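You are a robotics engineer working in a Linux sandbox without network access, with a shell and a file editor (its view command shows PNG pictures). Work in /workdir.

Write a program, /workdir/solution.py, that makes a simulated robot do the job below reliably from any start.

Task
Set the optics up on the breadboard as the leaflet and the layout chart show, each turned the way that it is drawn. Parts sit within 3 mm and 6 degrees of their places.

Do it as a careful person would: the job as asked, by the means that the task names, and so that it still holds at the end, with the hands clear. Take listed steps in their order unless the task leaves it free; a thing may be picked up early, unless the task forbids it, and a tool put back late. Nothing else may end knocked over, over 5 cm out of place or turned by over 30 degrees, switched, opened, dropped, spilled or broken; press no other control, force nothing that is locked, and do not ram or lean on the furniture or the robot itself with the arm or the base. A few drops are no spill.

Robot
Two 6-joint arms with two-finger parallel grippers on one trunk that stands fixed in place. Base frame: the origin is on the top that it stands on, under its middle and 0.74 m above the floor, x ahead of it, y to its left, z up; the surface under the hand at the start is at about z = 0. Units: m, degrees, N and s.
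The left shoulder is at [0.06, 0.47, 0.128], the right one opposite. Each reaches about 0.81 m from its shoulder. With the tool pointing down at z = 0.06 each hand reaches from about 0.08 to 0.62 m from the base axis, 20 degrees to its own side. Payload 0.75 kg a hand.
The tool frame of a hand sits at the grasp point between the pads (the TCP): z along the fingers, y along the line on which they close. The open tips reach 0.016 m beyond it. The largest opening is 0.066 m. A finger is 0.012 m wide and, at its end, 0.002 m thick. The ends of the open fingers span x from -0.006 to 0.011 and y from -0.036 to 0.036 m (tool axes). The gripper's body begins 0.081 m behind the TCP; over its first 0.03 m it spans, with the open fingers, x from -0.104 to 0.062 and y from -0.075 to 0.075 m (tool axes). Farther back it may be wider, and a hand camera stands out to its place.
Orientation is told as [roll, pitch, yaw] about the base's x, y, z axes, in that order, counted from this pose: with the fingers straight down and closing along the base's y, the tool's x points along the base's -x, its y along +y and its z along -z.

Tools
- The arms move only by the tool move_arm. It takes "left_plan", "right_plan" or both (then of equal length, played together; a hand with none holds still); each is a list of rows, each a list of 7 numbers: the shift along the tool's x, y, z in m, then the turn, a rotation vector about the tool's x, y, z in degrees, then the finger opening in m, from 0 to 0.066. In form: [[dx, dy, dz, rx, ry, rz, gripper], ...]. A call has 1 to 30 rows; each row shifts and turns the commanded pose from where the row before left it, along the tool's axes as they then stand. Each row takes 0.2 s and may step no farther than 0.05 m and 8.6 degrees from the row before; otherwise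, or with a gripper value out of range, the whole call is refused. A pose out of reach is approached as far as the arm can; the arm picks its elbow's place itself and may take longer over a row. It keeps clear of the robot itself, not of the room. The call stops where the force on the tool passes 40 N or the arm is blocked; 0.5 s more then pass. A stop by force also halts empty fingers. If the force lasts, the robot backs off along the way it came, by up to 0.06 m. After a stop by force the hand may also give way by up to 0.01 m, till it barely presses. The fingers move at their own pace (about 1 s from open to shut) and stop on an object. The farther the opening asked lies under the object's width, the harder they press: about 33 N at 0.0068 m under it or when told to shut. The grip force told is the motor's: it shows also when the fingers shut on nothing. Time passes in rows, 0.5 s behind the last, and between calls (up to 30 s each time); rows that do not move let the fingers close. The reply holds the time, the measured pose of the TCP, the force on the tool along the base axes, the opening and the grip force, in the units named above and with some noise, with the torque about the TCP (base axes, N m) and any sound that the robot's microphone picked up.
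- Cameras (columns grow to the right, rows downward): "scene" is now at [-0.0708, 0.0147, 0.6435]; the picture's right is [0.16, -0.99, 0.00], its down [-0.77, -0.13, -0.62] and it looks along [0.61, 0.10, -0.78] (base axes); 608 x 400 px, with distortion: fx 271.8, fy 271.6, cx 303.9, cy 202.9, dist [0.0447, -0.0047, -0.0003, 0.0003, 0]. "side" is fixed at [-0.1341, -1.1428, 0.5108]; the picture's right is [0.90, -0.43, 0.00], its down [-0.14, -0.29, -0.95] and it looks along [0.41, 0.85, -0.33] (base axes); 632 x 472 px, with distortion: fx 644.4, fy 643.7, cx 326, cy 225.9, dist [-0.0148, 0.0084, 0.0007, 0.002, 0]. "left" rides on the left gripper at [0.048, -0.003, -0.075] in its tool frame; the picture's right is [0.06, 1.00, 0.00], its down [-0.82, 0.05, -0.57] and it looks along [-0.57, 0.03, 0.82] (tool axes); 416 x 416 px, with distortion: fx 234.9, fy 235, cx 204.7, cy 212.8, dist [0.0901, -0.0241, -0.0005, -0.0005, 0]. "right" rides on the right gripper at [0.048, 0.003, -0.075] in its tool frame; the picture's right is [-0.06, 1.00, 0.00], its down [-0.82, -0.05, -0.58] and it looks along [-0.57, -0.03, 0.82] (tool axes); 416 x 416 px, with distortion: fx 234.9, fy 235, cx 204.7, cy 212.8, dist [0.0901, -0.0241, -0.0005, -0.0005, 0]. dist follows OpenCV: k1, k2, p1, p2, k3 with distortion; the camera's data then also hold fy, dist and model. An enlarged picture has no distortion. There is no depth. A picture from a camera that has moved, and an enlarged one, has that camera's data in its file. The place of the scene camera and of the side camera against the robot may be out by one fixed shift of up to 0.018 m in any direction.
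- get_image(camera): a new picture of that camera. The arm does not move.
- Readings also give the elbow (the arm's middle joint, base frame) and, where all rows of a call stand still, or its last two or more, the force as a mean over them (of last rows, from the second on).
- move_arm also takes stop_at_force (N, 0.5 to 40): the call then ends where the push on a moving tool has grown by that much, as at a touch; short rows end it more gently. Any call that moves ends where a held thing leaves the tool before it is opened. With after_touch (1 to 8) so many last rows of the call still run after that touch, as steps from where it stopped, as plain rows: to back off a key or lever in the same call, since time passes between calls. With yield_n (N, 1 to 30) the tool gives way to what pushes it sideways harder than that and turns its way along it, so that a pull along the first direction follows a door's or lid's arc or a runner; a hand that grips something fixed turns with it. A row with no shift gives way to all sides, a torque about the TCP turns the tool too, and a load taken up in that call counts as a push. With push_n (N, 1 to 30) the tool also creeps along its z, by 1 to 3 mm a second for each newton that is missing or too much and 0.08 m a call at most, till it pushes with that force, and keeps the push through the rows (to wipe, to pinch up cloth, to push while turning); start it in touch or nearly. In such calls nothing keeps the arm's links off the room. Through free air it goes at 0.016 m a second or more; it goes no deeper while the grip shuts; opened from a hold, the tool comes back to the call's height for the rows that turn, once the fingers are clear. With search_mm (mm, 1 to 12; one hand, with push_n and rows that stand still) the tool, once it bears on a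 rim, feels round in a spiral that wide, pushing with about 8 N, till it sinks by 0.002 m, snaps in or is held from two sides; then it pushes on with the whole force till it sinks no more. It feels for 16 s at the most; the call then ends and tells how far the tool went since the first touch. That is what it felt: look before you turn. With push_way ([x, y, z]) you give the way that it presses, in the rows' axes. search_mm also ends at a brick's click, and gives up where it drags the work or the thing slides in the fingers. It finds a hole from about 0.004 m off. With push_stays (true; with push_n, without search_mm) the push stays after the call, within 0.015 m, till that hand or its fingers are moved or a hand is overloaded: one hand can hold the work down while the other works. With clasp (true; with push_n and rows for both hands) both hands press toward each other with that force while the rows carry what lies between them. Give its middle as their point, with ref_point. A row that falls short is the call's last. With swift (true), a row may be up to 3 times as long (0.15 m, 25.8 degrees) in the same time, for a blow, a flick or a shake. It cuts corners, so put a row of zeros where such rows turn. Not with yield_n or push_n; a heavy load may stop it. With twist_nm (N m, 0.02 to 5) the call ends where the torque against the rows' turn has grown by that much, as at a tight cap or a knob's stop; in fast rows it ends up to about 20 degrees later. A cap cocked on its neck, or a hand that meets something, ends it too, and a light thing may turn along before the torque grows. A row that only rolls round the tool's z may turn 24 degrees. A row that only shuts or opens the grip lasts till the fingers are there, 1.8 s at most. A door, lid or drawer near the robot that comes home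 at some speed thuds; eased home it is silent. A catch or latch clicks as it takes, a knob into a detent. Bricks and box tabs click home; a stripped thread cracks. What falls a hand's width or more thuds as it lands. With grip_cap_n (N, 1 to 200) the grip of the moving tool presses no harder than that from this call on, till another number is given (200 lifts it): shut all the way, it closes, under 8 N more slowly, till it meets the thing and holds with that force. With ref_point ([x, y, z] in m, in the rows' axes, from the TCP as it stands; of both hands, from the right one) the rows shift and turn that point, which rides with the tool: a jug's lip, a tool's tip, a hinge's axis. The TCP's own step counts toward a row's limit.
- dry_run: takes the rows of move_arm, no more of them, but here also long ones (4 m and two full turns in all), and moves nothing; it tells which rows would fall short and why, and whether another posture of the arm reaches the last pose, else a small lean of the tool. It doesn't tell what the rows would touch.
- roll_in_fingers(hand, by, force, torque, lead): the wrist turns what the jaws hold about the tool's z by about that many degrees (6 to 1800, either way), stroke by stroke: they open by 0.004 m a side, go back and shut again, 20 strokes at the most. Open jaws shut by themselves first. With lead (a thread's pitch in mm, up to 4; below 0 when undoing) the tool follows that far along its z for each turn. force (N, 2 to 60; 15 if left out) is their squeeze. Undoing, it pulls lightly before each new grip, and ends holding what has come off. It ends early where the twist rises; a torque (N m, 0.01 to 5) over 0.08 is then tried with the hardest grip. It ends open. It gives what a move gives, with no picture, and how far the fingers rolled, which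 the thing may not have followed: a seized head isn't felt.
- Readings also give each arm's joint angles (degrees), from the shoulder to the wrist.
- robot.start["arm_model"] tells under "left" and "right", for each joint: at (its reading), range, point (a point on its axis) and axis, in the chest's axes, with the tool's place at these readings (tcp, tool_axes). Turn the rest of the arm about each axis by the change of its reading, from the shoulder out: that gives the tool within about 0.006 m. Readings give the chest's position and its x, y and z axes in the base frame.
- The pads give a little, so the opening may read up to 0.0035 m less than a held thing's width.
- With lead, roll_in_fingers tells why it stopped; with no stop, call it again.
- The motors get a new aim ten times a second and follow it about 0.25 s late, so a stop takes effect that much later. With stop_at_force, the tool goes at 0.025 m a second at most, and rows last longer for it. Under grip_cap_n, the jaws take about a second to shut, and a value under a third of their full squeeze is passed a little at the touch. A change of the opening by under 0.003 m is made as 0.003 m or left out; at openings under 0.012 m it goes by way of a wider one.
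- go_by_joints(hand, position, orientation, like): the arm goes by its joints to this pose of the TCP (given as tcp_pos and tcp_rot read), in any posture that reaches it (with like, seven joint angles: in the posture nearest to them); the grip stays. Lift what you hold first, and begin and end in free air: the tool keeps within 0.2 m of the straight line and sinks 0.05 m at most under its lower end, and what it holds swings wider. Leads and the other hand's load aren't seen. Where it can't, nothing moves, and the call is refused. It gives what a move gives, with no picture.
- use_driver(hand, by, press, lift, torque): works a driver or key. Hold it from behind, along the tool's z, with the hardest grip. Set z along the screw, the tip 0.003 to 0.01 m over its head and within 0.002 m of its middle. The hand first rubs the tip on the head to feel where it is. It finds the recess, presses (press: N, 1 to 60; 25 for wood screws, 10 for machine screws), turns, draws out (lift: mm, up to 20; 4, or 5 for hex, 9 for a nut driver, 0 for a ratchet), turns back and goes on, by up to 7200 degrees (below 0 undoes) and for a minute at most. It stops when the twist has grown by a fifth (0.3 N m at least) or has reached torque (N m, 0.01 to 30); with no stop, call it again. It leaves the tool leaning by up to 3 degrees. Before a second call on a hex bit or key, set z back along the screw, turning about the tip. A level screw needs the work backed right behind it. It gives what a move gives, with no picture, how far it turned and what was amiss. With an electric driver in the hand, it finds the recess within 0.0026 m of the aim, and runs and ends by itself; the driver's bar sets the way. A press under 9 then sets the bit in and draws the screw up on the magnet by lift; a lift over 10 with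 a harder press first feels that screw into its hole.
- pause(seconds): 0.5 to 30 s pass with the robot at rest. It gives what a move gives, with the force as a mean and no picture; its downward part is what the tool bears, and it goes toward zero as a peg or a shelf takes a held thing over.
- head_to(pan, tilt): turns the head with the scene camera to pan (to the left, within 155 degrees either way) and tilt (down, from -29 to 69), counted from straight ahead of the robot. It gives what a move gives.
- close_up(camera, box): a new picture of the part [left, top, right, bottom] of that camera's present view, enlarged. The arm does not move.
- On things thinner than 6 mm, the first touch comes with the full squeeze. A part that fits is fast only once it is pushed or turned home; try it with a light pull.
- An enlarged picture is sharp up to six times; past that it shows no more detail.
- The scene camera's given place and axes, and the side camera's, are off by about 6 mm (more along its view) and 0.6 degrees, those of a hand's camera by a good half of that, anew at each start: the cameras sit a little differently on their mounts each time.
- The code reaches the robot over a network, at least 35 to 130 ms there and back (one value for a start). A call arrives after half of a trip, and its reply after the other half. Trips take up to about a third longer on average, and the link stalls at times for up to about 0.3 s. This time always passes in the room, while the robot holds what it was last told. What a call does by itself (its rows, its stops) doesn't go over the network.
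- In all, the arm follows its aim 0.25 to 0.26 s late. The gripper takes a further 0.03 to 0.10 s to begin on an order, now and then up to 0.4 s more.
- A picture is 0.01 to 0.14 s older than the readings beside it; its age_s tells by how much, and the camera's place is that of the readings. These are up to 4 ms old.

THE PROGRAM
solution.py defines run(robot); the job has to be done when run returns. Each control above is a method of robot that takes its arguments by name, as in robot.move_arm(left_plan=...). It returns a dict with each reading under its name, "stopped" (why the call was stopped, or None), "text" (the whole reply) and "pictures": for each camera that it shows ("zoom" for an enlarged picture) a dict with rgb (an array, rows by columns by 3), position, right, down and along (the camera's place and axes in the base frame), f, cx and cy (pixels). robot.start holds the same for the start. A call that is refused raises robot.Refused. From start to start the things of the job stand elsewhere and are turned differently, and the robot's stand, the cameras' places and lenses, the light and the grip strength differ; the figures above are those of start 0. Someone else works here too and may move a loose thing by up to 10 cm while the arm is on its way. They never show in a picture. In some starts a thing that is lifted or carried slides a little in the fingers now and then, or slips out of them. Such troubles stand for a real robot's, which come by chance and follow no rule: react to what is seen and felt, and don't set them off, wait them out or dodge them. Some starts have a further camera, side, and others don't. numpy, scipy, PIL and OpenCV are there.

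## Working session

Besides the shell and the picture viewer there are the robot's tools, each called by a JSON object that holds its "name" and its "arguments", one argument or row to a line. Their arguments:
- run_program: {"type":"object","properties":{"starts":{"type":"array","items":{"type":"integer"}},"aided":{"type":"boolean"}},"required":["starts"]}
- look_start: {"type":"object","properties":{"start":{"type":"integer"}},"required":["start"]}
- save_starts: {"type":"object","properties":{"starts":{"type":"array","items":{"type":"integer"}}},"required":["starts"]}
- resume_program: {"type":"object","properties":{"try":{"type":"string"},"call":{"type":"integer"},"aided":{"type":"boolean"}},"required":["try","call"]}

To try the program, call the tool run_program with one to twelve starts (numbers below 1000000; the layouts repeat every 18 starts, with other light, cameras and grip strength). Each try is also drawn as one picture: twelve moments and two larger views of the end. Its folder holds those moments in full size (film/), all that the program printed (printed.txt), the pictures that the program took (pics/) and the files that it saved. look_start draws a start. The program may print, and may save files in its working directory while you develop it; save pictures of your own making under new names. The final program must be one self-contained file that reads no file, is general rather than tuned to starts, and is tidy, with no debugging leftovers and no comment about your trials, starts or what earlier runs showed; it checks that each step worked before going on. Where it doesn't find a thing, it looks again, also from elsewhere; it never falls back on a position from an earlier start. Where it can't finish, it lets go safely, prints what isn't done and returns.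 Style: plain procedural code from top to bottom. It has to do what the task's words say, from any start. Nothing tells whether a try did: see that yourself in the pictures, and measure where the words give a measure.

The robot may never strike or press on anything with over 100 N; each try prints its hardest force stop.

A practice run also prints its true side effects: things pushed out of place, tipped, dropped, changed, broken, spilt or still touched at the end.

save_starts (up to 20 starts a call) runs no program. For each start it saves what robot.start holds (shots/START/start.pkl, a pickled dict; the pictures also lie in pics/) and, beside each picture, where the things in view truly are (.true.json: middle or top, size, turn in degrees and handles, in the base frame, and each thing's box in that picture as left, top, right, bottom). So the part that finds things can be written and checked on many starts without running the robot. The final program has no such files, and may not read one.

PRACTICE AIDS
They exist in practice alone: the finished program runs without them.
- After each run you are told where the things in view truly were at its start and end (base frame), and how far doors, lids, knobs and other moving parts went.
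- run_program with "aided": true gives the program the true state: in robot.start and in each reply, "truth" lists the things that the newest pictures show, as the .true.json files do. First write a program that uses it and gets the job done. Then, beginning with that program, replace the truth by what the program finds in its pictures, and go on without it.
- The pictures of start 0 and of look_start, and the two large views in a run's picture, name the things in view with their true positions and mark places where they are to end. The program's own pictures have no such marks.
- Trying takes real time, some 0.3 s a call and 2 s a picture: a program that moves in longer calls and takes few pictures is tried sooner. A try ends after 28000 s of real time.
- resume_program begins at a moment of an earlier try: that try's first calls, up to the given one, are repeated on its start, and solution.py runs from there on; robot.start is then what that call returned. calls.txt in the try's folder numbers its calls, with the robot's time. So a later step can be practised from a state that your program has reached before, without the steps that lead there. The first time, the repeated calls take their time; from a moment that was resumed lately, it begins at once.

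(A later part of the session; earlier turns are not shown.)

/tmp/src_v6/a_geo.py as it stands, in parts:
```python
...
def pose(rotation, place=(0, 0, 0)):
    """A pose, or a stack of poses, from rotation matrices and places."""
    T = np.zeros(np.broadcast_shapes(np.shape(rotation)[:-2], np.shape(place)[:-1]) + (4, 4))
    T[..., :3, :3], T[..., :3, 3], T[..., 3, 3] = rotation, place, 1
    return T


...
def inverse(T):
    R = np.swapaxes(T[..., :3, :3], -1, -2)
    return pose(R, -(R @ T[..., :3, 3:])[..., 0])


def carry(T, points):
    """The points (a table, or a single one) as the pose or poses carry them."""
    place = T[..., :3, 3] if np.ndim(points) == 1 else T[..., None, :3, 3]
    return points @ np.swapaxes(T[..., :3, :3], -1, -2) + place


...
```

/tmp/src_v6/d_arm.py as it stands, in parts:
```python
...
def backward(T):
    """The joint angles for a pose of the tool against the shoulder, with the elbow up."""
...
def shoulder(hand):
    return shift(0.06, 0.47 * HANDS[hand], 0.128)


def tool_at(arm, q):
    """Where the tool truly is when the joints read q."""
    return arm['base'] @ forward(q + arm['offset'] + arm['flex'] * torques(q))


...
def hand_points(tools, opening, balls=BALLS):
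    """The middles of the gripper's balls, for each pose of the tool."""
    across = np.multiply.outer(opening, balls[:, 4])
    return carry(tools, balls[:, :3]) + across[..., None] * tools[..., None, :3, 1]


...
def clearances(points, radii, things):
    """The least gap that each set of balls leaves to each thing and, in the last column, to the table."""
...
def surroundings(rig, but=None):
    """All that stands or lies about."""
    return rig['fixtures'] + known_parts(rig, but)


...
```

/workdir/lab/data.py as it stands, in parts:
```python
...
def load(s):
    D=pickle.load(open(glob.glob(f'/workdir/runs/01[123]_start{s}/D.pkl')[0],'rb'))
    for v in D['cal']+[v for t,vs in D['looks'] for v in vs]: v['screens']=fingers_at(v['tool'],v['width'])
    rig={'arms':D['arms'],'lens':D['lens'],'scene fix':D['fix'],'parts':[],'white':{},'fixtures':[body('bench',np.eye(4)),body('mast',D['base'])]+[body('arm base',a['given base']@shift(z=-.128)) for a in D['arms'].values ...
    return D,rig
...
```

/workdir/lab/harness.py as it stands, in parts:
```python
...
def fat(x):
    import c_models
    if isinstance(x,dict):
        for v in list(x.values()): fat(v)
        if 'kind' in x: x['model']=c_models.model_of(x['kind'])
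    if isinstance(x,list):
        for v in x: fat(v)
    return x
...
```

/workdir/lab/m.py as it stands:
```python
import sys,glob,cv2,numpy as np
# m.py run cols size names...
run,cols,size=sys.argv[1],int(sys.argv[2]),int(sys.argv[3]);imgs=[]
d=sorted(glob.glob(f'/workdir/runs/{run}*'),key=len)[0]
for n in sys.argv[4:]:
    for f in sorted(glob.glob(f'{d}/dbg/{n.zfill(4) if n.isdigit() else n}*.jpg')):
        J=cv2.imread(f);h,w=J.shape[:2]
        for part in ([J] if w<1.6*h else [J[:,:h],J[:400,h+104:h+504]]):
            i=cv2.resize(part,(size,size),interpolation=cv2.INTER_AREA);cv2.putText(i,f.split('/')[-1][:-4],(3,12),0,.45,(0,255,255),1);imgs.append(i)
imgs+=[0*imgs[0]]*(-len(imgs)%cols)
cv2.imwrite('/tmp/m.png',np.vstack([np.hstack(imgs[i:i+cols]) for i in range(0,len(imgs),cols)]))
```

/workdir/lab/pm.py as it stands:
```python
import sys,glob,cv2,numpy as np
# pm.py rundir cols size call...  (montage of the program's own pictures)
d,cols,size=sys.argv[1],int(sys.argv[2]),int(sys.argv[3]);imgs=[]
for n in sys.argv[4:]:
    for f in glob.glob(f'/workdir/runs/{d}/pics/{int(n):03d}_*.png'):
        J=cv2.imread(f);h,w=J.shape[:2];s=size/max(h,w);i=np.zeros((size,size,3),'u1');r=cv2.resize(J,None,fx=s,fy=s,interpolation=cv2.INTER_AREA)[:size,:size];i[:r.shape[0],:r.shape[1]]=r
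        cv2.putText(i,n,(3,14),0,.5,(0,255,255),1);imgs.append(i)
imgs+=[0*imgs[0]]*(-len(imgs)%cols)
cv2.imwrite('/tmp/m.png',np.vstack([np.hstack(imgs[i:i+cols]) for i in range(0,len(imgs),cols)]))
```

{"name": "resume_program", "arguments": {
  "try": "039_start405",
  "call": 1158
}}

```text
start 405: the program ran to its end; ended at 1373 s after 4 calls; force stops 1, the hardest at 40 N; side effects: none; picture: runs/041_start405/film.png
truly, at the start (base frame, m): fibre collimator middle [0.232, -0.017, 0.052], turned 53.0 degrees; half-wave plate middle [0.231, 0.24, 0.041], turned -95.0 degrees; brass iris middle [0.451, -0.285, 0.045], turned 42.0 degrees; silver mirror middle [0.357, 0.156, 0.026], turned -177.0 degrees; silver mirror middle [0.272, -0.279, 0.019], turned 86.0 degrees; silver mirror middle [0.233, 0.404, 0.019], turned -94.0 degrees; quarter-wave plate middle [0.191, -0.458, 0.041], turned -57.0 degrees; focusing lens middle [0.411, 0.436, 0.041], turned 131.0 degrees; red photodiode middle [0.52, 0.126, 0.047], turned -21.0 degrees; beam dump middle [0.395, -0.382, 0.047], turned 96.0 degrees; optical isolator middle [0.157, -0.287, 0.013], turned 42.0 degrees; splitter cube middle [0.169, 0.384, 0.015], turned 104.0 degrees; vapour cell middle [0.308, -0.521, 0.014], turned 85.0 degrees; magnetic shield middle [0.481, 0.36, 0.017], turned 7.0 degrees; filter block middle [0.524, -0.335, 0.018], turned -167.0 degrees; layout chart middle [0.669, -0.275, 0.133], turned -90.0 degrees
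truly, at the end (base frame, m): fibre collimator middle [0.46, 0.119, 0.06], turned 0.0 degrees; half-wave plate middle [0.46, -0.02, 0.061], turned -179.0 degrees; brass iris middle [0.46, -0.09, 0.065], turned 0.0 degrees; silver mirror middle [0.305, 0.133, 0.062], turned 0.0 degrees; silver mirror middle [0.466, -0.226, 0.062], turned -135.0 degrees; silver mirror middle [0.299, -0.226, 0.062], turned 135.0 degrees; quarter-wave plate middle [0.305, 0.024, 0.061], turned -180.0 degrees; focusing lens middle [0.36, -0.15, 0.061], turned 91.0 degrees; red photodiode middle [0.411, -0.15, 0.067], turned -90.0 degrees; beam dump middle [0.42, -0.367, 0.021], turned 55.0 degrees; optical isolator middle [0.46, 0.05, 0.083], turned -90.0 degrees; splitter cube middle [0.169, 0.384, 0.015], turned 104.0 degrees; vapour cell middle [0.305, -0.058, 0.083], turned 90.0 degrees; magnetic shield middle [0.481, 0.36, 0.017], turned 7.0 degrees; filter block middle [0.305, 0.074, 0.083], turned -100.0 degrees; layout chart middle [0.669, -0.275, 0.133], turned -90.0 degrees
time_s: 1371.1
left_tcp_pos: [0.2993, 0.5107, 0.3023]
left_tcp_rot: [0.0, -0.9, -0.1]
left_contact_force: [-0.1, 0.2, 0.3]
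left_wrist_torque: [-0.01, 0.01, 0.0]
left_gripper_width: 0.0659
left_grip_force: 0.1
left_joint angles: [-9.8, -20.9, 0.0, 96.9, 0.1, 103.2, -9.8]
left_elbow: [0.01, 0.461, 0.4299]
right_tcp_pos: [0.3952, -0.3841, 0.0994]
right_tcp_rot: [-1.7, 2.9, 5.4]
right_contact_force: [-0.9, 0.2, -1.4]
right_wrist_torque: [-0.01, -0.04, -0.03]
right_gripper_width: 0.0
right_grip_force: 24.0
right_joint angles: [15.1, 4.7, 0.0, 109.6, -1.3, 68.9, 10.1]
right_elbow: [0.1411, -0.4478, 0.422]
right joints allow a turn about the tool's z of: [160.0, -180.0]
chest position: [-0.0001, 0.0001, 0.128]
chest axes: [[1.0, 0.0, 0.0], [0.0, 1.0, 0.0], [0.0, 0.0, 1.0]]
head pan, tilt: [-0.1, 59.9]
stops so far: 1, the hardest at 40 N
stopped in row 1 (right hand): the held thing left the tool; the commanded pose is now the measured one
time_s: 1372.8
left_tcp_pos: [0.2993, 0.5107, 0.3023]
left_tcp_rot: [0.0, -0.9, 0.0]
left_contact_force: [0.1, -0.3, 0.4]
left_mean force: [0.12, 0.16, -0.15]
left_wrist_torque: [0.03, 0.0, 0.01]
left_gripper_width: 0.0659
left_grip_force: 0.0
left_joint angles: [-9.8, -20.9, 0.0, 96.9, 0.1, 103.2, -9.8]
left_elbow: [0.01, 0.461, 0.4299]
right_tcp_pos: [0.395, -0.3838, 0.0999]
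right_tcp_rot: [-1.6, 3.0, 5.4]
right_contact_force: [0.2, 1.1, 0.0]
right_mean force: [-0.16, 0.13, -0.22]
right_wrist_torque: [-0.01, 0.0, 0.02]
right_gripper_width: 0.0
right_grip_force: 24.0
right_joint angles: [15.1, 4.6, 0.0, 109.6, -1.2, 69.1, 10.1]
right_elbow: [0.1411, -0.4478, 0.422]
chest position: [-0.0001, 0.0001, 0.128]
chest axes: [[1.0, 0.0, 0.0], [0.0, 1.0, 0.0], [0.0, 0.0, 1.0]]
head pan, tilt: [-0.1, 59.9]
stops so far: 1, the hardest at 40 N
```

```bash
cd /workdir; python - <<'E'
import glob,re,os
calls=[l.split() for l in open('/workdir/runs/039_start405/calls.txt')]
pc=[int(c[0]) for c in calls if c[3] in('close_up','get_image')]
pics=sorted({int(os.path.basename(f).split('_')[0]) for f in glob.glob('/workdir/runs/039_start405/pics/*.png')}-{0})
m=dict(zip(pc,pics))
for i,c in enumerate(calls[:-1]):
    if c[3]=='pause' and calls[i+1][3]!='close_up':
        print(' '.join(f"{c[0]}:{c[1]}:{c[3][:2]}"+(f"({m[int(c[0])]})" if int(c[0]) in m else '') for c in calls[i-8:i+4]))
E
python lab/m.py 040_start312 3 520 325 329 336
```

```text
28:10.6:cl(29) 29:10.6:cl(30) 30:10.7:cl(32) 31:10.7:cl(33) 32:10.8:cl(34) 33:10.8:cl(35) 34:10.9:cl(36) 35:16.2:mo 36:17.2:pa 37:17.2:ge(40) 38:20.6:mo 39:21.6:pa
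31:10.7:cl(33) 32:10.8:cl(34) 33:10.8:cl(35) 34:10.9:cl(36) 35:16.2:mo 36:17.2:pa 37:17.2:ge(40) 38:20.6:mo 39:21.6:pa 40:21.7:ge(44) 41:23.9:mo 42:25.0:pa
34:10.9:cl(36) 35:16.2:mo 36:17.2:pa 37:17.2:ge(40) 38:20.6:mo 39:21.6:pa 40:21.7:ge(44) 41:23.9:mo 42:25.0:pa 43:25.0:ge(47) 44:28.5:mo 45:29.6:pa
37:17.2:ge(40) 38:20.6:mo 39:21.6:pa 40:21.7:ge(44) 41:23.9:mo 42:25.0:pa 43:25.0:ge(47) 44:28.5:mo 45:29.6:pa 46:29.6:ge(51) 47:32.6:mo 48:33.6:pa
40:21.7:ge(44) 41:23.9:mo 42:25.0:pa 43:25.0:ge(47) 44:28.5:mo 45:29.6:pa 46:29.6:ge(51) 47:32.6:mo 48:33.6:pa 49:33.6:ge(55) 50:35.6:mo 51:36.6:pa
43:25.0:ge(47) 44:28.5:mo 45:29.6:pa 46:29.6:ge(51) 47:32.6:mo 48:33.6:pa 49:33.6:ge(55) 50:35.6:mo 51:36.6:pa 52:36.7:ge(58) 53:41.4:mo 54:42.2:go
48:33.6:pa 49:33.6:ge(55) 50:35.6:mo 51:36.6:pa 52:36.7:ge(58) 53:41.4:mo 54:42.2:go 55:44.9:mo 56:46.0:pa 57:46.0:ge(64) 58:49.4:mo 59:50.4:pa
51:36.6:pa 52:36.7:ge(58) 53:41.4:mo 54:42.2:go 55:44.9:mo 56:46.0:pa 57:46.0:ge(64) 58:49.4:mo 59:50.4:pa 60:50.5:ge(68) 61:52.8:mo 62:53.8:pa
54:42.2:go 55:44.9:mo 56:46.0:pa 57:46.0:ge(64) 58:49.4:mo 59:50.4:pa 60:50.5:ge(68) 61:52.8:mo 62:53.8:pa 63:53.9:ge(71) 64:57.3:mo 65:58.4:pa
57:46.0:ge(64) 58:49.4:mo 59:50.4:pa 60:50.5:ge(68) 61:52.8:mo 62:53.8:pa 63:53.9:ge(71) 64:57.3:mo 65:58.4:pa 66:58.4:ge(75) 67:62.0:mo 68:63.0:pa
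60:50.5:ge(68) 61:52.8:mo 62:53.8:pa 63:53.9:ge(71) 64:57.3:mo 65:58.4:pa 66:58.4:ge(75) 67:62.0:mo 68:63.0:pa 69:63.0:ge(79) 70:65.4:mo 71:66.4:pa
63:53.9:ge(71) 64:57.3:mo 65:58.4:pa 66:58.4:ge(75) 67:62.0:mo 68:63.0:pa 69:63.0:ge(79) 70:65.4:mo 71:66.4:pa 72:66.5:ge(82) 73:69.4:mo 74:70.5:pa
66:58.4:ge(75) 67:62.0:mo 68:63.0:pa 69:63.0:ge(79) 70:65.4:mo 71:66.4:pa 72:66.5:ge(82) 73:69.4:mo 74:70.5:pa 75:70.5:ge(86) 76:72.7:mo 77:73.7:pa
69:63.0:ge(79) 70:65.4:mo 71:66.4:pa 72:66.5:ge(82) 73:69.4:mo 74:70.5:pa 75:70.5:ge(86) 76:72.7:mo 77:73.7:pa 78:73.8:ge(89) 79:77.6:mo 80:78.3:go
161:240.8:cl(186) 162:242.2:mo 163:243.9:mo 164:245.0:mo 165:246.1:mo 166:247.2:pa 167:247.2:cl(192) 168:248.8:mo 169:250.3:pa 170:252.9:mo 171:254.0:mo 172:254.8:go
418:558.8:cl(457) 419:560.2:mo 420:561.4:mo 421:562.4:mo 422:564.1:mo 423:565.2:pa 424:565.2:cl(463) 425:570.3:mo 426:571.9:pa 427:574.8:mo 428:576.2:mo 429:577.0:go
1151:1364.3:mo 1152:1365.7:mo 1153:1366.7:pa 1154:1366.8:cl(1210) 1155:1368.2:mo 1156:1369.3:mo 1157:1370.5:mo 1158:1371.1:mo 1159:1372.7:pa 1160:1373.9:mo 1161:1374.9:mo 1162:1376.8:mo
1426:1695.7:mo 1427:1696.8:mo 1428:1697.9:pa 1429:1697.9:cl(1489) 1430:1699.3:mo 1431:1700.5:mo 1432:1702.0:mo 1433:1703.5:mo 1434:1705.1:pa 1435:1708.6:mo 1436:1709.8:mo 1437:1710.6:go
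1525:1799.4:cl(1586) 1526:1800.9:mo 1527:1802.0:mo 1528:1803.6:mo 1529:1805.3:mo 1530:1806.4:pa 1531:1806.4:cl(1592) 1532:1809.4:mo 1533:1811.0:pa 1534:1815.7:mo 1535:1816.9:mo 1536:1817.7:go
```

View /tmp/m.png

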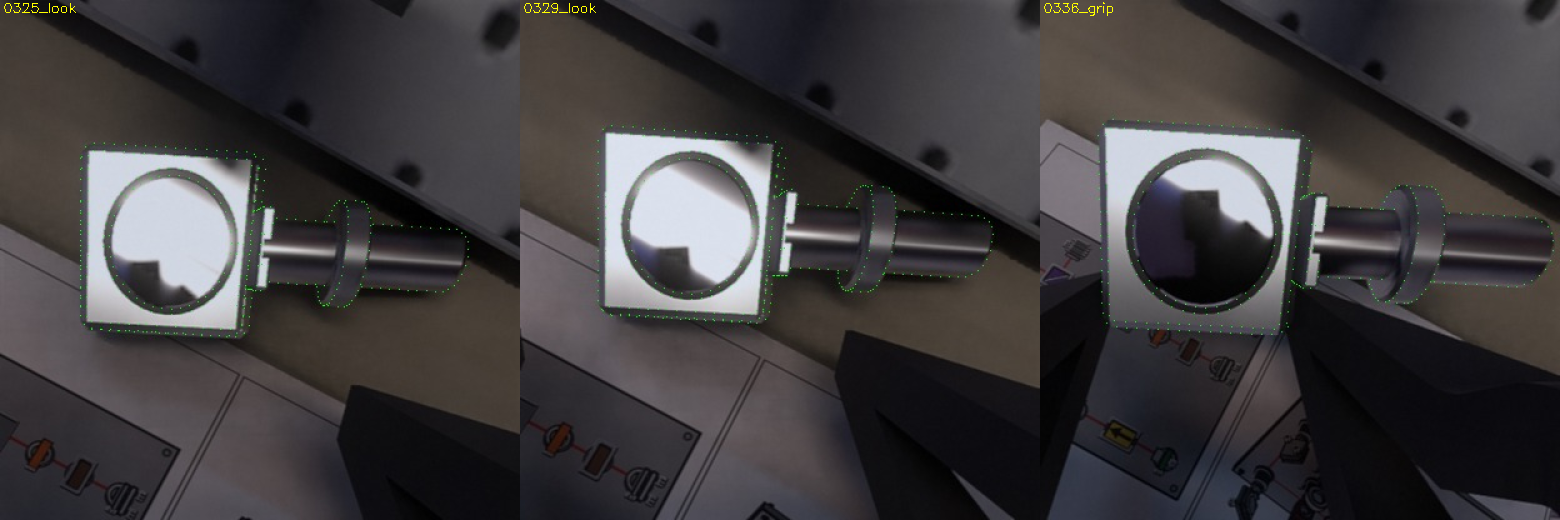

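```bash
cd /workdir; python - <<'E'
import glob,re,os
calls=[l.split() for l in open('/workdir/runs/039_start405/calls.txt')]
s='';start=426
for c in calls[426:1450]:
    s+={'move_arm':'m','pause':'p','close_up':'C','get_image':'G','go_by_joints':'J','dry_run':'d'}.get(c[3],'?')
    if s.endswith('JCCCCC'): print(start+1,s.replace('pC','L'));s='';start=int(c[0])
E
```

```text
427 mmJCCCCC
435 CCCCCCCCCCCCCCCCCCCCmLmJCCCCC
465 mLmmLmmmmmLmLCmLCmmmmmmmLmmmmLmJCCCCC
509 CmLmmLmmmmmLmLCmLCmmmmLmmmmLmJCCCCC
551 CmLmmLmmmmmmmJCCCCC
572 mLmmLmmmmLmLCmLCmmmmmmmLmmmmLmJCCCCC
615 CmLmmmLmmmmmmmLmmLCmLCmmmmmmmmmmmmmmmmmLCmLCmmmmLmmmmLmJCCCCC
685 CmLmmLmmmmmLmLCmLCmmmmmmmmmmmmmLCmLCmmmmmmmmmLmmmmLmJCCCCC
752 CmLmmLmmmmmLmLCmLCmmmmmmmmLmmmmLmJCCCCC
798 CmLmmLmmmmLmLCmLCmmmmmLmmmmLmJCCCCC
840 CmLmmLmmmmLmLCmLCmmmmmmmmLmmmmLmJCCCCC
885 CmLmmLmmmmmLmmLCmmmmmmmLmmJCCCCC
922 mLmmLmmmmLmmLCmLCmmmmmLmmmmLmJCCCCC
964 CmdmmLmmLmmmmLmmLCmLCmmmmmmLmmmmLmJCCCCC
1011 CmLmmLmmmmLmmLCmLCmmmmmmmLmmmmLmJCCCCC
1056 CmLmmLmmmmmmmmLmmLCmLCmmmmmmmLmmmmLmJCCCCC
1105 CmLmmLmmmmLmLCmLCmmmmmLmmmmLmJCCCCC
1147 CmLmmLmmmmpmmmmmJCCCCC
1171 CCCCCCCCCCCCCCCCCCCCmLmLmLmJCCCCC
1207 mLmJCCCCC
1217 mLmJCCCCC
1227 CCCCCmdmmdmmLmmLmmmmLmmLCmLCmmmmmmmmmmmmLmmmmLmJCCCCC
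1287 CmLmmLmmmmLmmLCmmmmmmmLmJCCCCC
1322 mLmmLmmmmJCCCCC
1339 mLmmLmmmmLmLCmLCmmmmmmmmmmmmmmLCmLCmmmmmmmmmmmmmmLCmLCmmmmmLmmmmLmJCCCCC
1422 CmLmmLmmmmpmmJCCCCC
```

```bash
cd /workdir; python - <<'E'
import glob,re,os
calls=[l.split() for l in open('/workdir/runs/039_start405/calls.txt')]
pc=[int(c[0]) for c in calls if c[3] in('close_up','get_image')]
pics=sorted({int(os.path.basename(f).split('_')[0]) for f in glob.glob('/workdir/runs/039_start405/pics/*.png')}-{0})
m=dict(zip(pc,pics))
for a,b in((550,582),(1320,1350)):
    print(' '.join(f"{c[0]}:{c[1]}:{c[3][:2]}"+(f"({m[int(c[0])]})" if int(c[0]) in m else '') for c in calls[a:b]))
os.system('python lab/pm.py 039_start405 4 400 '+' '.join(str(m[c]) for c in m if 552<c<560 or 572<c<580 or 1322<c<1330 or 1339<c<1346))
E
```

```text
551:681.7:cl(594) 552:688.0:mo 553:689.0:pa 554:689.1:cl(597) 555:690.1:mo 556:691.2:mo 557:692.3:pa 558:692.4:cl(601) 559:693.8:mo 560:694.7:mo 561:695.7:mo 562:696.6:mo 563:697.7:mo 564:704.0:mo 565:705.0:mo 566:705.8:go 567:705.8:cl(611) 568:705.9:cl(612) 569:705.9:cl(613) 570:706.0:cl(614) 571:706.0:cl(615) 572:710.2:mo 573:711.3:pa 574:711.3:cl(618) 575:712.3:mo 576:713.7:mo 577:714.7:pa 578:714.8:cl(622) 579:716.2:mo 580:717.9:mo 581:718.8:mo 582:720.6:mo
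1321:1585.4:cl(1380) 1322:1590.8:mo 1323:1591.9:pa 1324:1591.9:cl(1383) 1325:1593.1:mo 1326:1594.5:mo 1327:1595.5:pa 1328:1595.6:cl(1387) 1329:1597.2:mo 1330:1598.1:mo 1331:1603.1:mo 1332:1604.0:mo 1333:1604.8:go 1334:1604.8:cl(1393) 1335:1604.9:cl(1394) 1336:1604.9:cl(1395) 1337:1605.0:cl(1396) 1338:1605.0:cl(1397) 1339:1609.8:mo 1340:1610.8:pa 1341:1610.8:cl(1400) 1342:1612.1:mo 1343:1613.2:mo 1344:1614.3:pa 1345:1614.3:cl(1404) 1346:1615.9:mo 1347:1617.1:mo 1348:1618.1:mo 1349:1619.8:mo 1350:1620.9:pa
```

View /tmp/m.png

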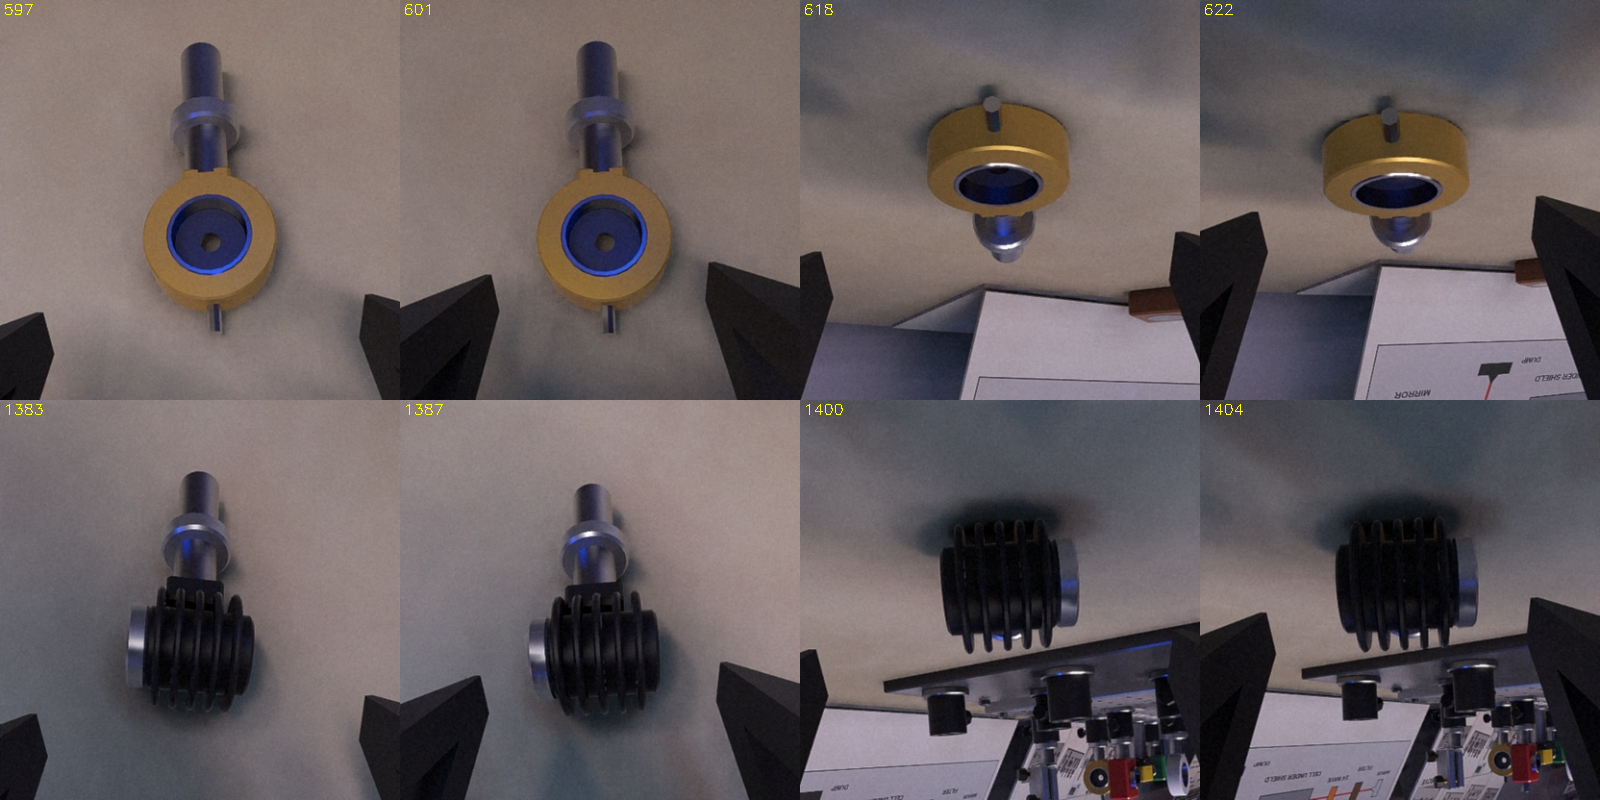

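```bash
cd /workdir; cat > solution.py <<'E'
import cv2,numpy as np
def run(robot):
    print('\n'.join(l for l in robot.start['text'].split('\n') if not l.startswith('left')))
    p=robot.get_image(camera='scene')['pictures']['scene']
    d=np.array(robot.start['right_tcp_pos'])-p['position'];z=d@p['along'];u=p['cx']+p['f']*(d@p['right'])/z;v=p['cy']+p['f']*(d@p['down'])/z
    u=min(max(u,75),608-75);v=min(max(v,50),350)
    robot.close_up(camera='scene',box=[u-75,v-50,u+75,v+50]);robot.get_image(camera='right')
    try: robot.get_image(camera='side')
    except Exception as e: print(e)
E
```

```text
(no output)
```

{"name": "resume_program", "arguments": {
  "try": "039_start405",
  "call": 1330
}}

```text
start 405: the program ran to its end; ended at 1598 s after 4 calls; force stops 1, the hardest at 54 N; side effects: none; picture: runs/042_start405/film.png
truly, at the start (base frame, m): fibre collimator middle [0.232, -0.017, 0.052], turned 53.0 degrees; half-wave plate middle [0.231, 0.24, 0.041], turned -95.0 degrees; brass iris middle [0.451, -0.285, 0.045], turned 42.0 degrees; silver mirror middle [0.357, 0.156, 0.026], turned -177.0 degrees; silver mirror middle [0.272, -0.279, 0.019], turned 86.0 degrees; silver mirror middle [0.233, 0.404, 0.019], turned -94.0 degrees; quarter-wave plate middle [0.191, -0.458, 0.041], turned -57.0 degrees; focusing lens middle [0.411, 0.436, 0.041], turned 131.0 degrees; red photodiode middle [0.52, 0.126, 0.047], turned -21.0 degrees; beam dump middle [0.395, -0.382, 0.047], turned 96.0 degrees; optical isolator middle [0.157, -0.287, 0.013], turned 42.0 degrees; splitter cube middle [0.169, 0.384, 0.015], turned 104.0 degrees; vapour cell middle [0.308, -0.521, 0.014], turned 85.0 degrees; magnetic shield middle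 [0.481, 0.36, 0.017], turned 7.0 degrees; filter block middle [0.524, -0.335, 0.018], turned -167.0 degrees; layout chart middle [0.669, -0.275, 0.133], turned -90.0 degrees
truly, at the end (base frame, m): fibre collimator middle [0.46, 0.119, 0.06], turned 0.0 degrees; half-wave plate middle [0.46, -0.02, 0.061], turned -179.0 degrees; brass iris middle [0.46, -0.09, 0.065], turned 0.0 degrees; silver mirror middle [0.305, 0.133, 0.062], turned 0.0 degrees; silver mirror middle [0.466, -0.226, 0.062], turned -135.0 degrees; silver mirror middle [0.299, -0.226, 0.062], turned 135.0 degrees; quarter-wave plate middle [0.305, 0.024, 0.061], turned -180.0 degrees; focusing lens middle [0.36, -0.15, 0.061], turned 91.0 degrees; red photodiode middle [0.411, -0.15, 0.067], turned -90.0 degrees; beam dump middle [0.307, -0.548, 0.013], turned -120.0 degrees; optical isolator middle [0.46, 0.05, 0.083], turned -90.0 degrees; splitter cube middle [0.305, -0.15, 0.083], turned -90.0 degrees; vapour cell middle [0.305, -0.058, 0.083], turned 90.0 degrees; magnetic shield middle [0.481, 0.36, 0.017], turned 7.0 degrees; filter block middle [0.305, 0.074, 0.083], turned -100.0 degrees
time_s: 1598.0
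right_tcp_pos: [0.3, -0.5766, 0.0315]
right_tcp_rot: [-7.7, 54.9, -125.0]
right_contact_force: [-0.2, 0.3, 5.6]
right_wrist_torque: [-0.68, 0.5, -0.1]
right_gripper_width: 0.0551
right_grip_force: 0.0
right_joint angles: [-56.5, 16.9, 0.0, 130.5, 46.9, 75.4, 33.9]
right_elbow: [0.1401, -0.5898, 0.398]
right joints allow a turn about the tool's z of: [140.0, -200.0]
chest position: [-0.0001, 0.0001, 0.128]
chest axes: [[1.0, 0.0, 0.0], [0.0, 1.0, -0.0001], [0.0, 0.0001, 1.0]]
head pan, tilt: [-0.1, 59.9]
stops so far: 2, the hardest at 54 N
stopped in row 2 (right hand): the force on the tool passed its limit at 54 N (the readings are from after the stop); the commanded pose is now the measured one
```

```bash
cd /workdir; ls runs/042_start405/pics | tail; python - <<'E'
import glob,cv2,numpy as np
fs=sorted(glob.glob('/workdir/runs/042_start405/pics/*.png'))[-3:]
ims=[cv2.resize(i,None,fx=480/i.shape[0],fy=480/i.shape[0]) for i in map(cv2.imread,fs)]
cv2.imwrite('/tmp/m.png',np.clip(np.hstack(ims)*1.7,0,255).astype('u1'))
E
```

```text
1392_scene.json
1392_scene.png
1393_zoom.json
1393_zoom.png
1394_right.json
1394_right.png
1395_side.json
1395_side.png
```

View /tmp/m.png

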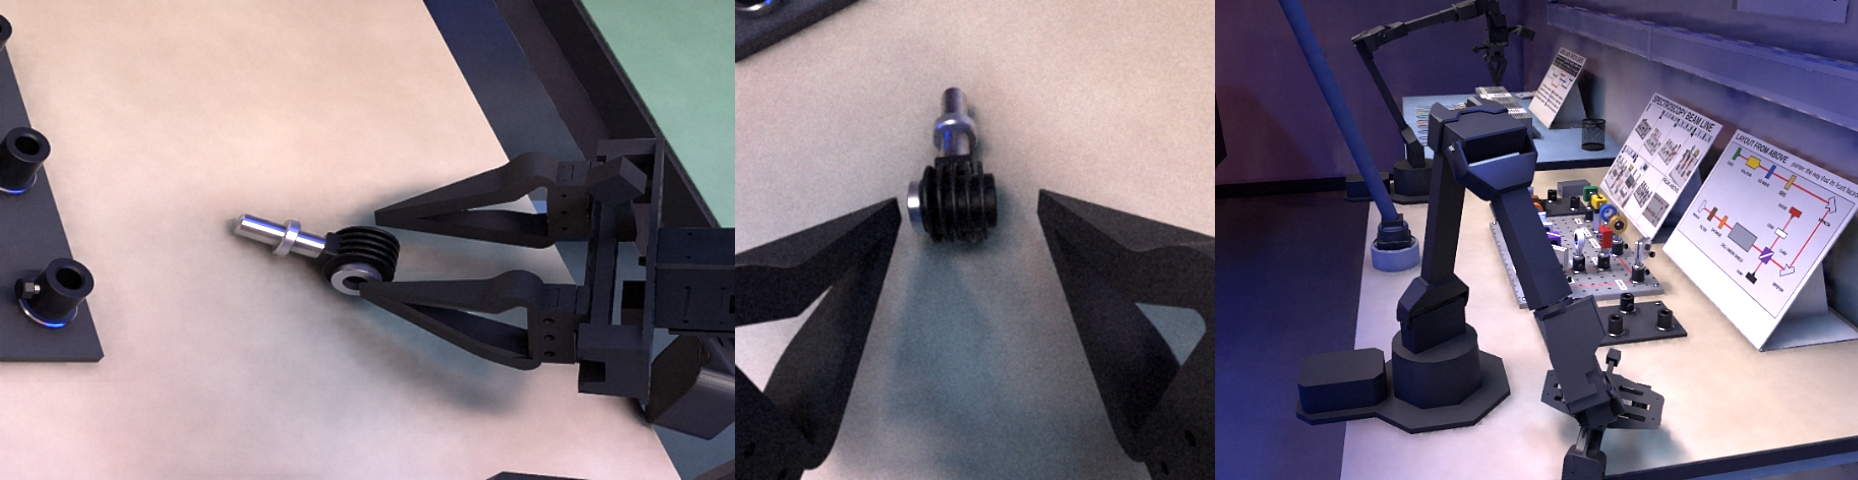

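{"name": "resume_program", "arguments": {
  "try": "039_start405",
  "call": 563
}}

```text
start 405: the program ran to its end; ended at 698 s after 4 calls; force stops 1, the hardest at 40 N; side effects: none; picture: runs/043_start405/film.png
truly, at the start (base frame, m): fibre collimator middle [0.232, -0.017, 0.052], turned 53.0 degrees; half-wave plate middle [0.231, 0.24, 0.041], turned -95.0 degrees; brass iris middle [0.451, -0.285, 0.045], turned 42.0 degrees; silver mirror middle [0.357, 0.156, 0.026], turned -177.0 degrees; silver mirror middle [0.272, -0.279, 0.019], turned 86.0 degrees; silver mirror middle [0.233, 0.404, 0.019], turned -94.0 degrees; quarter-wave plate middle [0.191, -0.458, 0.041], turned -57.0 degrees; focusing lens middle [0.411, 0.436, 0.041], turned 131.0 degrees; red photodiode middle [0.52, 0.126, 0.047], turned -21.0 degrees; beam dump middle [0.395, -0.382, 0.047], turned 96.0 degrees; optical isolator middle [0.157, -0.287, 0.013], turned 42.0 degrees; splitter cube middle [0.169, 0.384, 0.015], turned 104.0 degrees; vapour cell middle [0.308, -0.521, 0.014], turned 85.0 degrees; magnetic shield middle [0.481, 0.36, 0.017], turned 7.0 degrees; filter block middle [0.524, -0.335, 0.018], turned -167.0 degrees; layout chart middle [0.669, -0.275, 0.133], turned -90.0 degrees
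truly, at the end (base frame, m): fibre collimator middle [0.46, 0.119, 0.06], turned 0.0 degrees; half-wave plate middle [0.46, -0.02, 0.061], turned -179.0 degrees; brass iris middle [0.427, -0.549, 0.009], turned 120.0 degrees; silver mirror middle [0.357, 0.156, 0.026], turned -177.0 degrees; silver mirror middle [0.272, -0.279, 0.019], turned 86.0 degrees; silver mirror middle [0.233, 0.404, 0.019], turned -94.0 degrees; quarter-wave plate middle [0.191, -0.458, 0.041], turned -57.0 degrees; focusing lens middle [0.411, 0.436, 0.041], turned 131.0 degrees; red photodiode middle [0.52, 0.126, 0.047], turned -21.0 degrees; beam dump middle [0.395, -0.382, 0.047], turned 96.0 degrees; optical isolator middle [0.46, 0.05, 0.083], turned -90.0 degrees; splitter cube middle [0.169, 0.384, 0.015], turned 104.0 degrees; vapour cell middle [0.308, -0.521, 0.014], turned 85.0 degrees; magnetic shield middle [0.481, 0.36, 0.017], turned 7.0 degrees; filter block middle [0.545, -0.374, 0.008], turned -120.0 degrees; layout chart middle [0.669, -0.275, 0.133], turned -90.0 degrees
time_s: 697.7
right_tcp_pos: [0.4121, -0.5548, 0.0234]
right_tcp_rot: [0.3, 51.9, -149.0]
right_contact_force: [-1.0, 0.7, 6.6]
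right_wrist_torque: [-0.49, 1.01, -0.12]
right_gripper_width: 0.0511
right_grip_force: 0.0
right_joint angles: [-37.2, 12.7, 0.0, 137.7, 86.4, 46.9, 38.4]
right_elbow: [0.1591, -0.5448, 0.408]
right joints allow a turn about the tool's z of: [130.0, -210.0]
chest position: [-0.0001, 0.0001, 0.128]
chest axes: [[1.0, 0.0001, 0.0001], [-0.0001, 1.0, -0.0002], [-0.0001, 0.0002, 1.0]]
head pan, tilt: [-0.1, 59.9]
stops so far: 1, the hardest at 40 N
stopped in row 2 (right hand): the force on the tool passed its limit at 40 N (the readings are from after the stop); the commanded pose is now the measured one
```

```bash
cd /workdir; export OMP_NUM_THREADS=1 OPENBLAS_NUM_THREADS=1; cat > /tmp/g.py <<'E'
import sys,glob,pickle
sys.path.insert(0,'/workdir/lab')
from harness import *
from j_act import *
f=sorted(glob.glob('/workdir/runs/040_start405/snap*.pkl'),key=lambda s:int(s.split('snap')[-1][:-4]))[3]
rig=fat(pickle.load(open(f,'rb')));arm=rig['arms']['right']
print(np.degrees(arm['offset']))
for pos,rot,w in(([0.3,-0.5766,0.0315],[-7.7,54.9,-125.0],.0551),([0.4121,-0.5548,0.0234],[0.3,51.9,-149.0],.0511)):
    q=backward(inverse(shoulder('right'))@pose(Rotation.from_euler('xyz',rot,degrees=True).as_matrix(),pos)@DOWN)
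    T=tool_at(arm,q);P=hand_points(T[None],w)[0];h=P[:,2]-BALLS[:,3];i=h.argmin()
    print('tilt',np.degrees(np.arccos(-T[2,2])),'up in tool',T[2,:3].round(3).tolist(),'tip',carry(T,FINGERTIP)*1e3,'lowest ball',BALLS[i]*1e3,h[i]*1e3,'box balls',h[BALLS[:,0]<-.07]*1e3)
    print('  support distance along down from TCP',T[2,3]*1e3, 'box at',P[BALLS[:,0]<-.08].mean(0)*1e3)
for fx in rig['fixtures']:
    if fx['kind']=='easel': print(fx['T'][:3,3]*1e3)
E
python /tmp/g.py; python - <<'E'
import glob,cv2,numpy as np
fs=sorted(glob.glob('/workdir/runs/043_start405/pics/*.png'))[-3:]
a=cv2.imread(fs[0]);b=cv2.imread(fs[2]);c=cv2.imread(sorted(glob.glob('/workdir/runs/042_start405/pics/*side.png'))[-1])
ims=[cv2.resize(i,None,fx=520/i.shape[0],fy=520/i.shape[0],interpolation=cv2.INTER_CUBIC) for i in (a,b[300:472,330:520],c[320:472,300:470])]
cv2.imwrite('/tmp/m.png',np.clip(np.hstack(ims)*2.0,0,255).astype('u1'))
E
```

```text
[-0.3 -0.1  0.   0.9 -3.3 -1.1]
tilt 52.80626002272432 up in tool [0.796, -0.039, -0.605] tip [ -59.5 -522.8   18.3] lowest ball [ -91.    8. -122.   24.    0.] 2.770757554265344 box balls [ 3.4  2.8 18.5 17.9]
  support distance along down from TCP 25.736839157266626 box at [-144.5 -666.8   27.1]
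tilt 49.763082812516586 up in tool [0.762, 0.038, -0.646] tip [  53.5 -510.1   10.5] lowest ball [ -91.   -8. -122.   24.    0.] 3.838963730145417 box balls [ 3.8  4.4 18.3 18.9]
  support distance along down from TCP 18.716843784363267 box at [ -92.9 -589.5   28.1]
[ 217.8 -230.     0. ]
[211.2 236.9   0. ]
```

View /tmp/m.png

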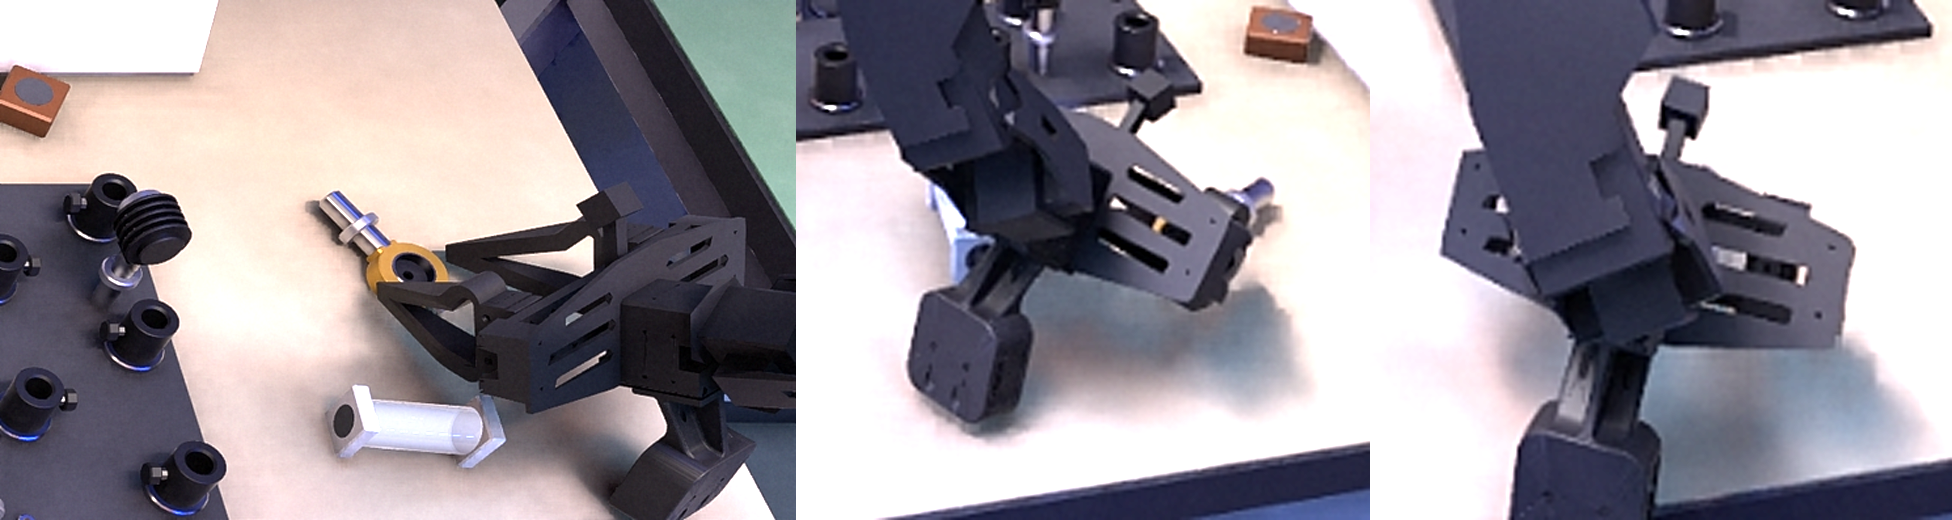

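```bash
cd /workdir; export OMP_NUM_THREADS=1 OPENBLAS_NUM_THREADS=1; cat > lab/body.py <<'E'
import sys,glob,pickle
sys.path.insert(0,'/workdir/lab')
from harness import *
from j_act import *
# least gap of the gripper's body (and of the fingers to the easels) over the executed poses
num=lambda s:int(s.split('snap')[-1][:-4])
for d in sorted(sum([glob.glob(f'/workdir/runs/{r}*') for r in sys.argv[1:]],[])):
    snaps=sorted(glob.glob(d+'/snap*.pkl'),key=num);raws=[]
    with open(d+'/raw.pkl','rb') as f:
        while True:
            try: raws.append(pickle.load(f))
            except EOFError: break
    out=[]
    for a,b in zip(snaps,snaps[1:]):
        rig=fat(pickle.load(open(a,'rb')))
        if not rig['parts']: continue
        rs=[r for r in raws if num(a)<r[0]<=num(b)]
        if not rs: continue
        things=surroundings(rig);T=np.array([tool_at(rig['arms'][r[1]],r[4]) for r in rs])
        for name,k in(('body',BALLS[:,4]==0),('fing',BALLS[:,4]!=0)):
            room=clearances(hand_points(T,0.05)[:,k],BALLS[k,3],things)
            names=[t['kind'] for t in things]+['table']
            if name=='fing': room[:,[n!='easel' for n in names]]=1
            i,j=np.unravel_index(room.argmin(),room.shape)
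            if room[i,j]<0.007:
                per=clearances(hand_points(T[i:i+1],0.05)[0][k][:,None],BALLS[k,3][:,None],things)[:,j] if False else np.array([clearances(p[None,None],np.array([r]),things)[0,j] for p,r in zip(hand_points(T[i:i+1],0.05)[0][k],BALLS[k,3])])
                out.append(f"{rs[i][0]} {name} {names[j]} {room[i,j]*1e3:.1f} ball{(BALLS[k][per.argmin(),:3]*1e3).round().astype(int).tolist()}")
    print(d[-12:],'; '.join(out))
E
python lab/body.py 040 038 036; python - <<'E'
import sys,glob,pickle
sys.path.insert(0,'/workdir/lab')
from harness import *
from j_act import *
for d in glob.glob('/workdir/runs/040*'):
    f=sorted(glob.glob(d+'/snap*.pkl'),key=lambda s:int(s.split('snap')[-1][:-4]))[3]
    rig=fat(pickle.load(open(f,'rb')))
    print(d[-3:],[(np.round(fx['T'][:2,3]*1e3,1).tolist(),round(np.degrees(np.arctan2(fx['T'][1,0],fx['T'][0,0])),1),round(fx['share'],2)) for fx in rig['fixtures'] if fx['kind']=='easel'])
E
python - <<'E'
import json
for s in (6,8,9):
  for t in json.load(open(f'/workdir/shots/{s}/pics/000_scene.true.json')):
    if 'lea' in t['name'] or 'chart' in t['name']: print(s,t)
E
```

```text
036_start300 
036_start301 760 body bench 7.0 ball[51, 0, -80]; 795 body table 5.2 ball[51, 0, -80]
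036_start302 852 body mast 5.7 ball[-21, 64, -91]
036_start303 631 body bench 5.0 ball[21, -64, -91]
036_start304 
036_start305 905 body bench 6.0 ball[21, 64, -91]; 1021 body bench 2.6 ball[51, 0, -80]
038_start306 342 body bench 4.9 ball[-91, -8, -122]; 657 body table 6.9 ball[51, 0, -80]
038_start307 1092 body bench 5.6 ball[51, 0, -80]
038_start308 282 body photodiode -0.4 ball[-48, 0, -108]
038_start309 
038_start310 627 body bench 6.4 ball[51, 0, -80]; 1306 body table 5.4 ball[-91, -8, -122]
038_start311 766 body bench 3.1 ball[-91, 8, -122]
040_start312 993 body iris 4.5 ball[51, 0, -80]
040_start313 
040_start314 846 body iris 4.7 ball[-21, -64, -91]
040_start315 840 body bench 1.3 ball[51, 0, -80]
040_start404 1243 body iris 4.4 ball[-21, -64, -91]; 1306 body bench 5.3 ball[-91, -8, -122]
040_start405 935 body bench 4.8 ball[51, 0, -80]
315 [([217.8, -230.1], np.float64(-0.0), np.float64(0.67)), ([207.5, 237.1], np.float64(-0.9), np.float64(0.73))]
312 [([191.0, 234.9], np.float64(1.8), np.float64(0.47)), ([217.7, -228.4], np.float64(0.0), np.float64(0.68))]
313 [([217.8, -229.1], np.float64(0.0), np.float64(0.74)), ([207.7, 234.0], np.float64(-0.3), np.float64(0.66))]
405 [([217.8, -230.0], np.float64(-0.0), np.float64(0.69)), ([211.2, 236.9], np.float64(1.5), np.float64(0.31))]
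314 [([218.6, -225.4], np.float64(-0.1), np.float64(0.62)), ([217.3, 225.9], np.float64(0.6), np.float64(0.4))]
404 [([218.6, -227.6], np.float64(-0.1), np.float64(0.66)), ([218.9, 227.5], np.float64(-0.1), np.float64(0.63))]Traceback (most recent call last):
  File "<stdin>", line 4, in <module>
TypeError: string indices must be integers, not 'str'
```

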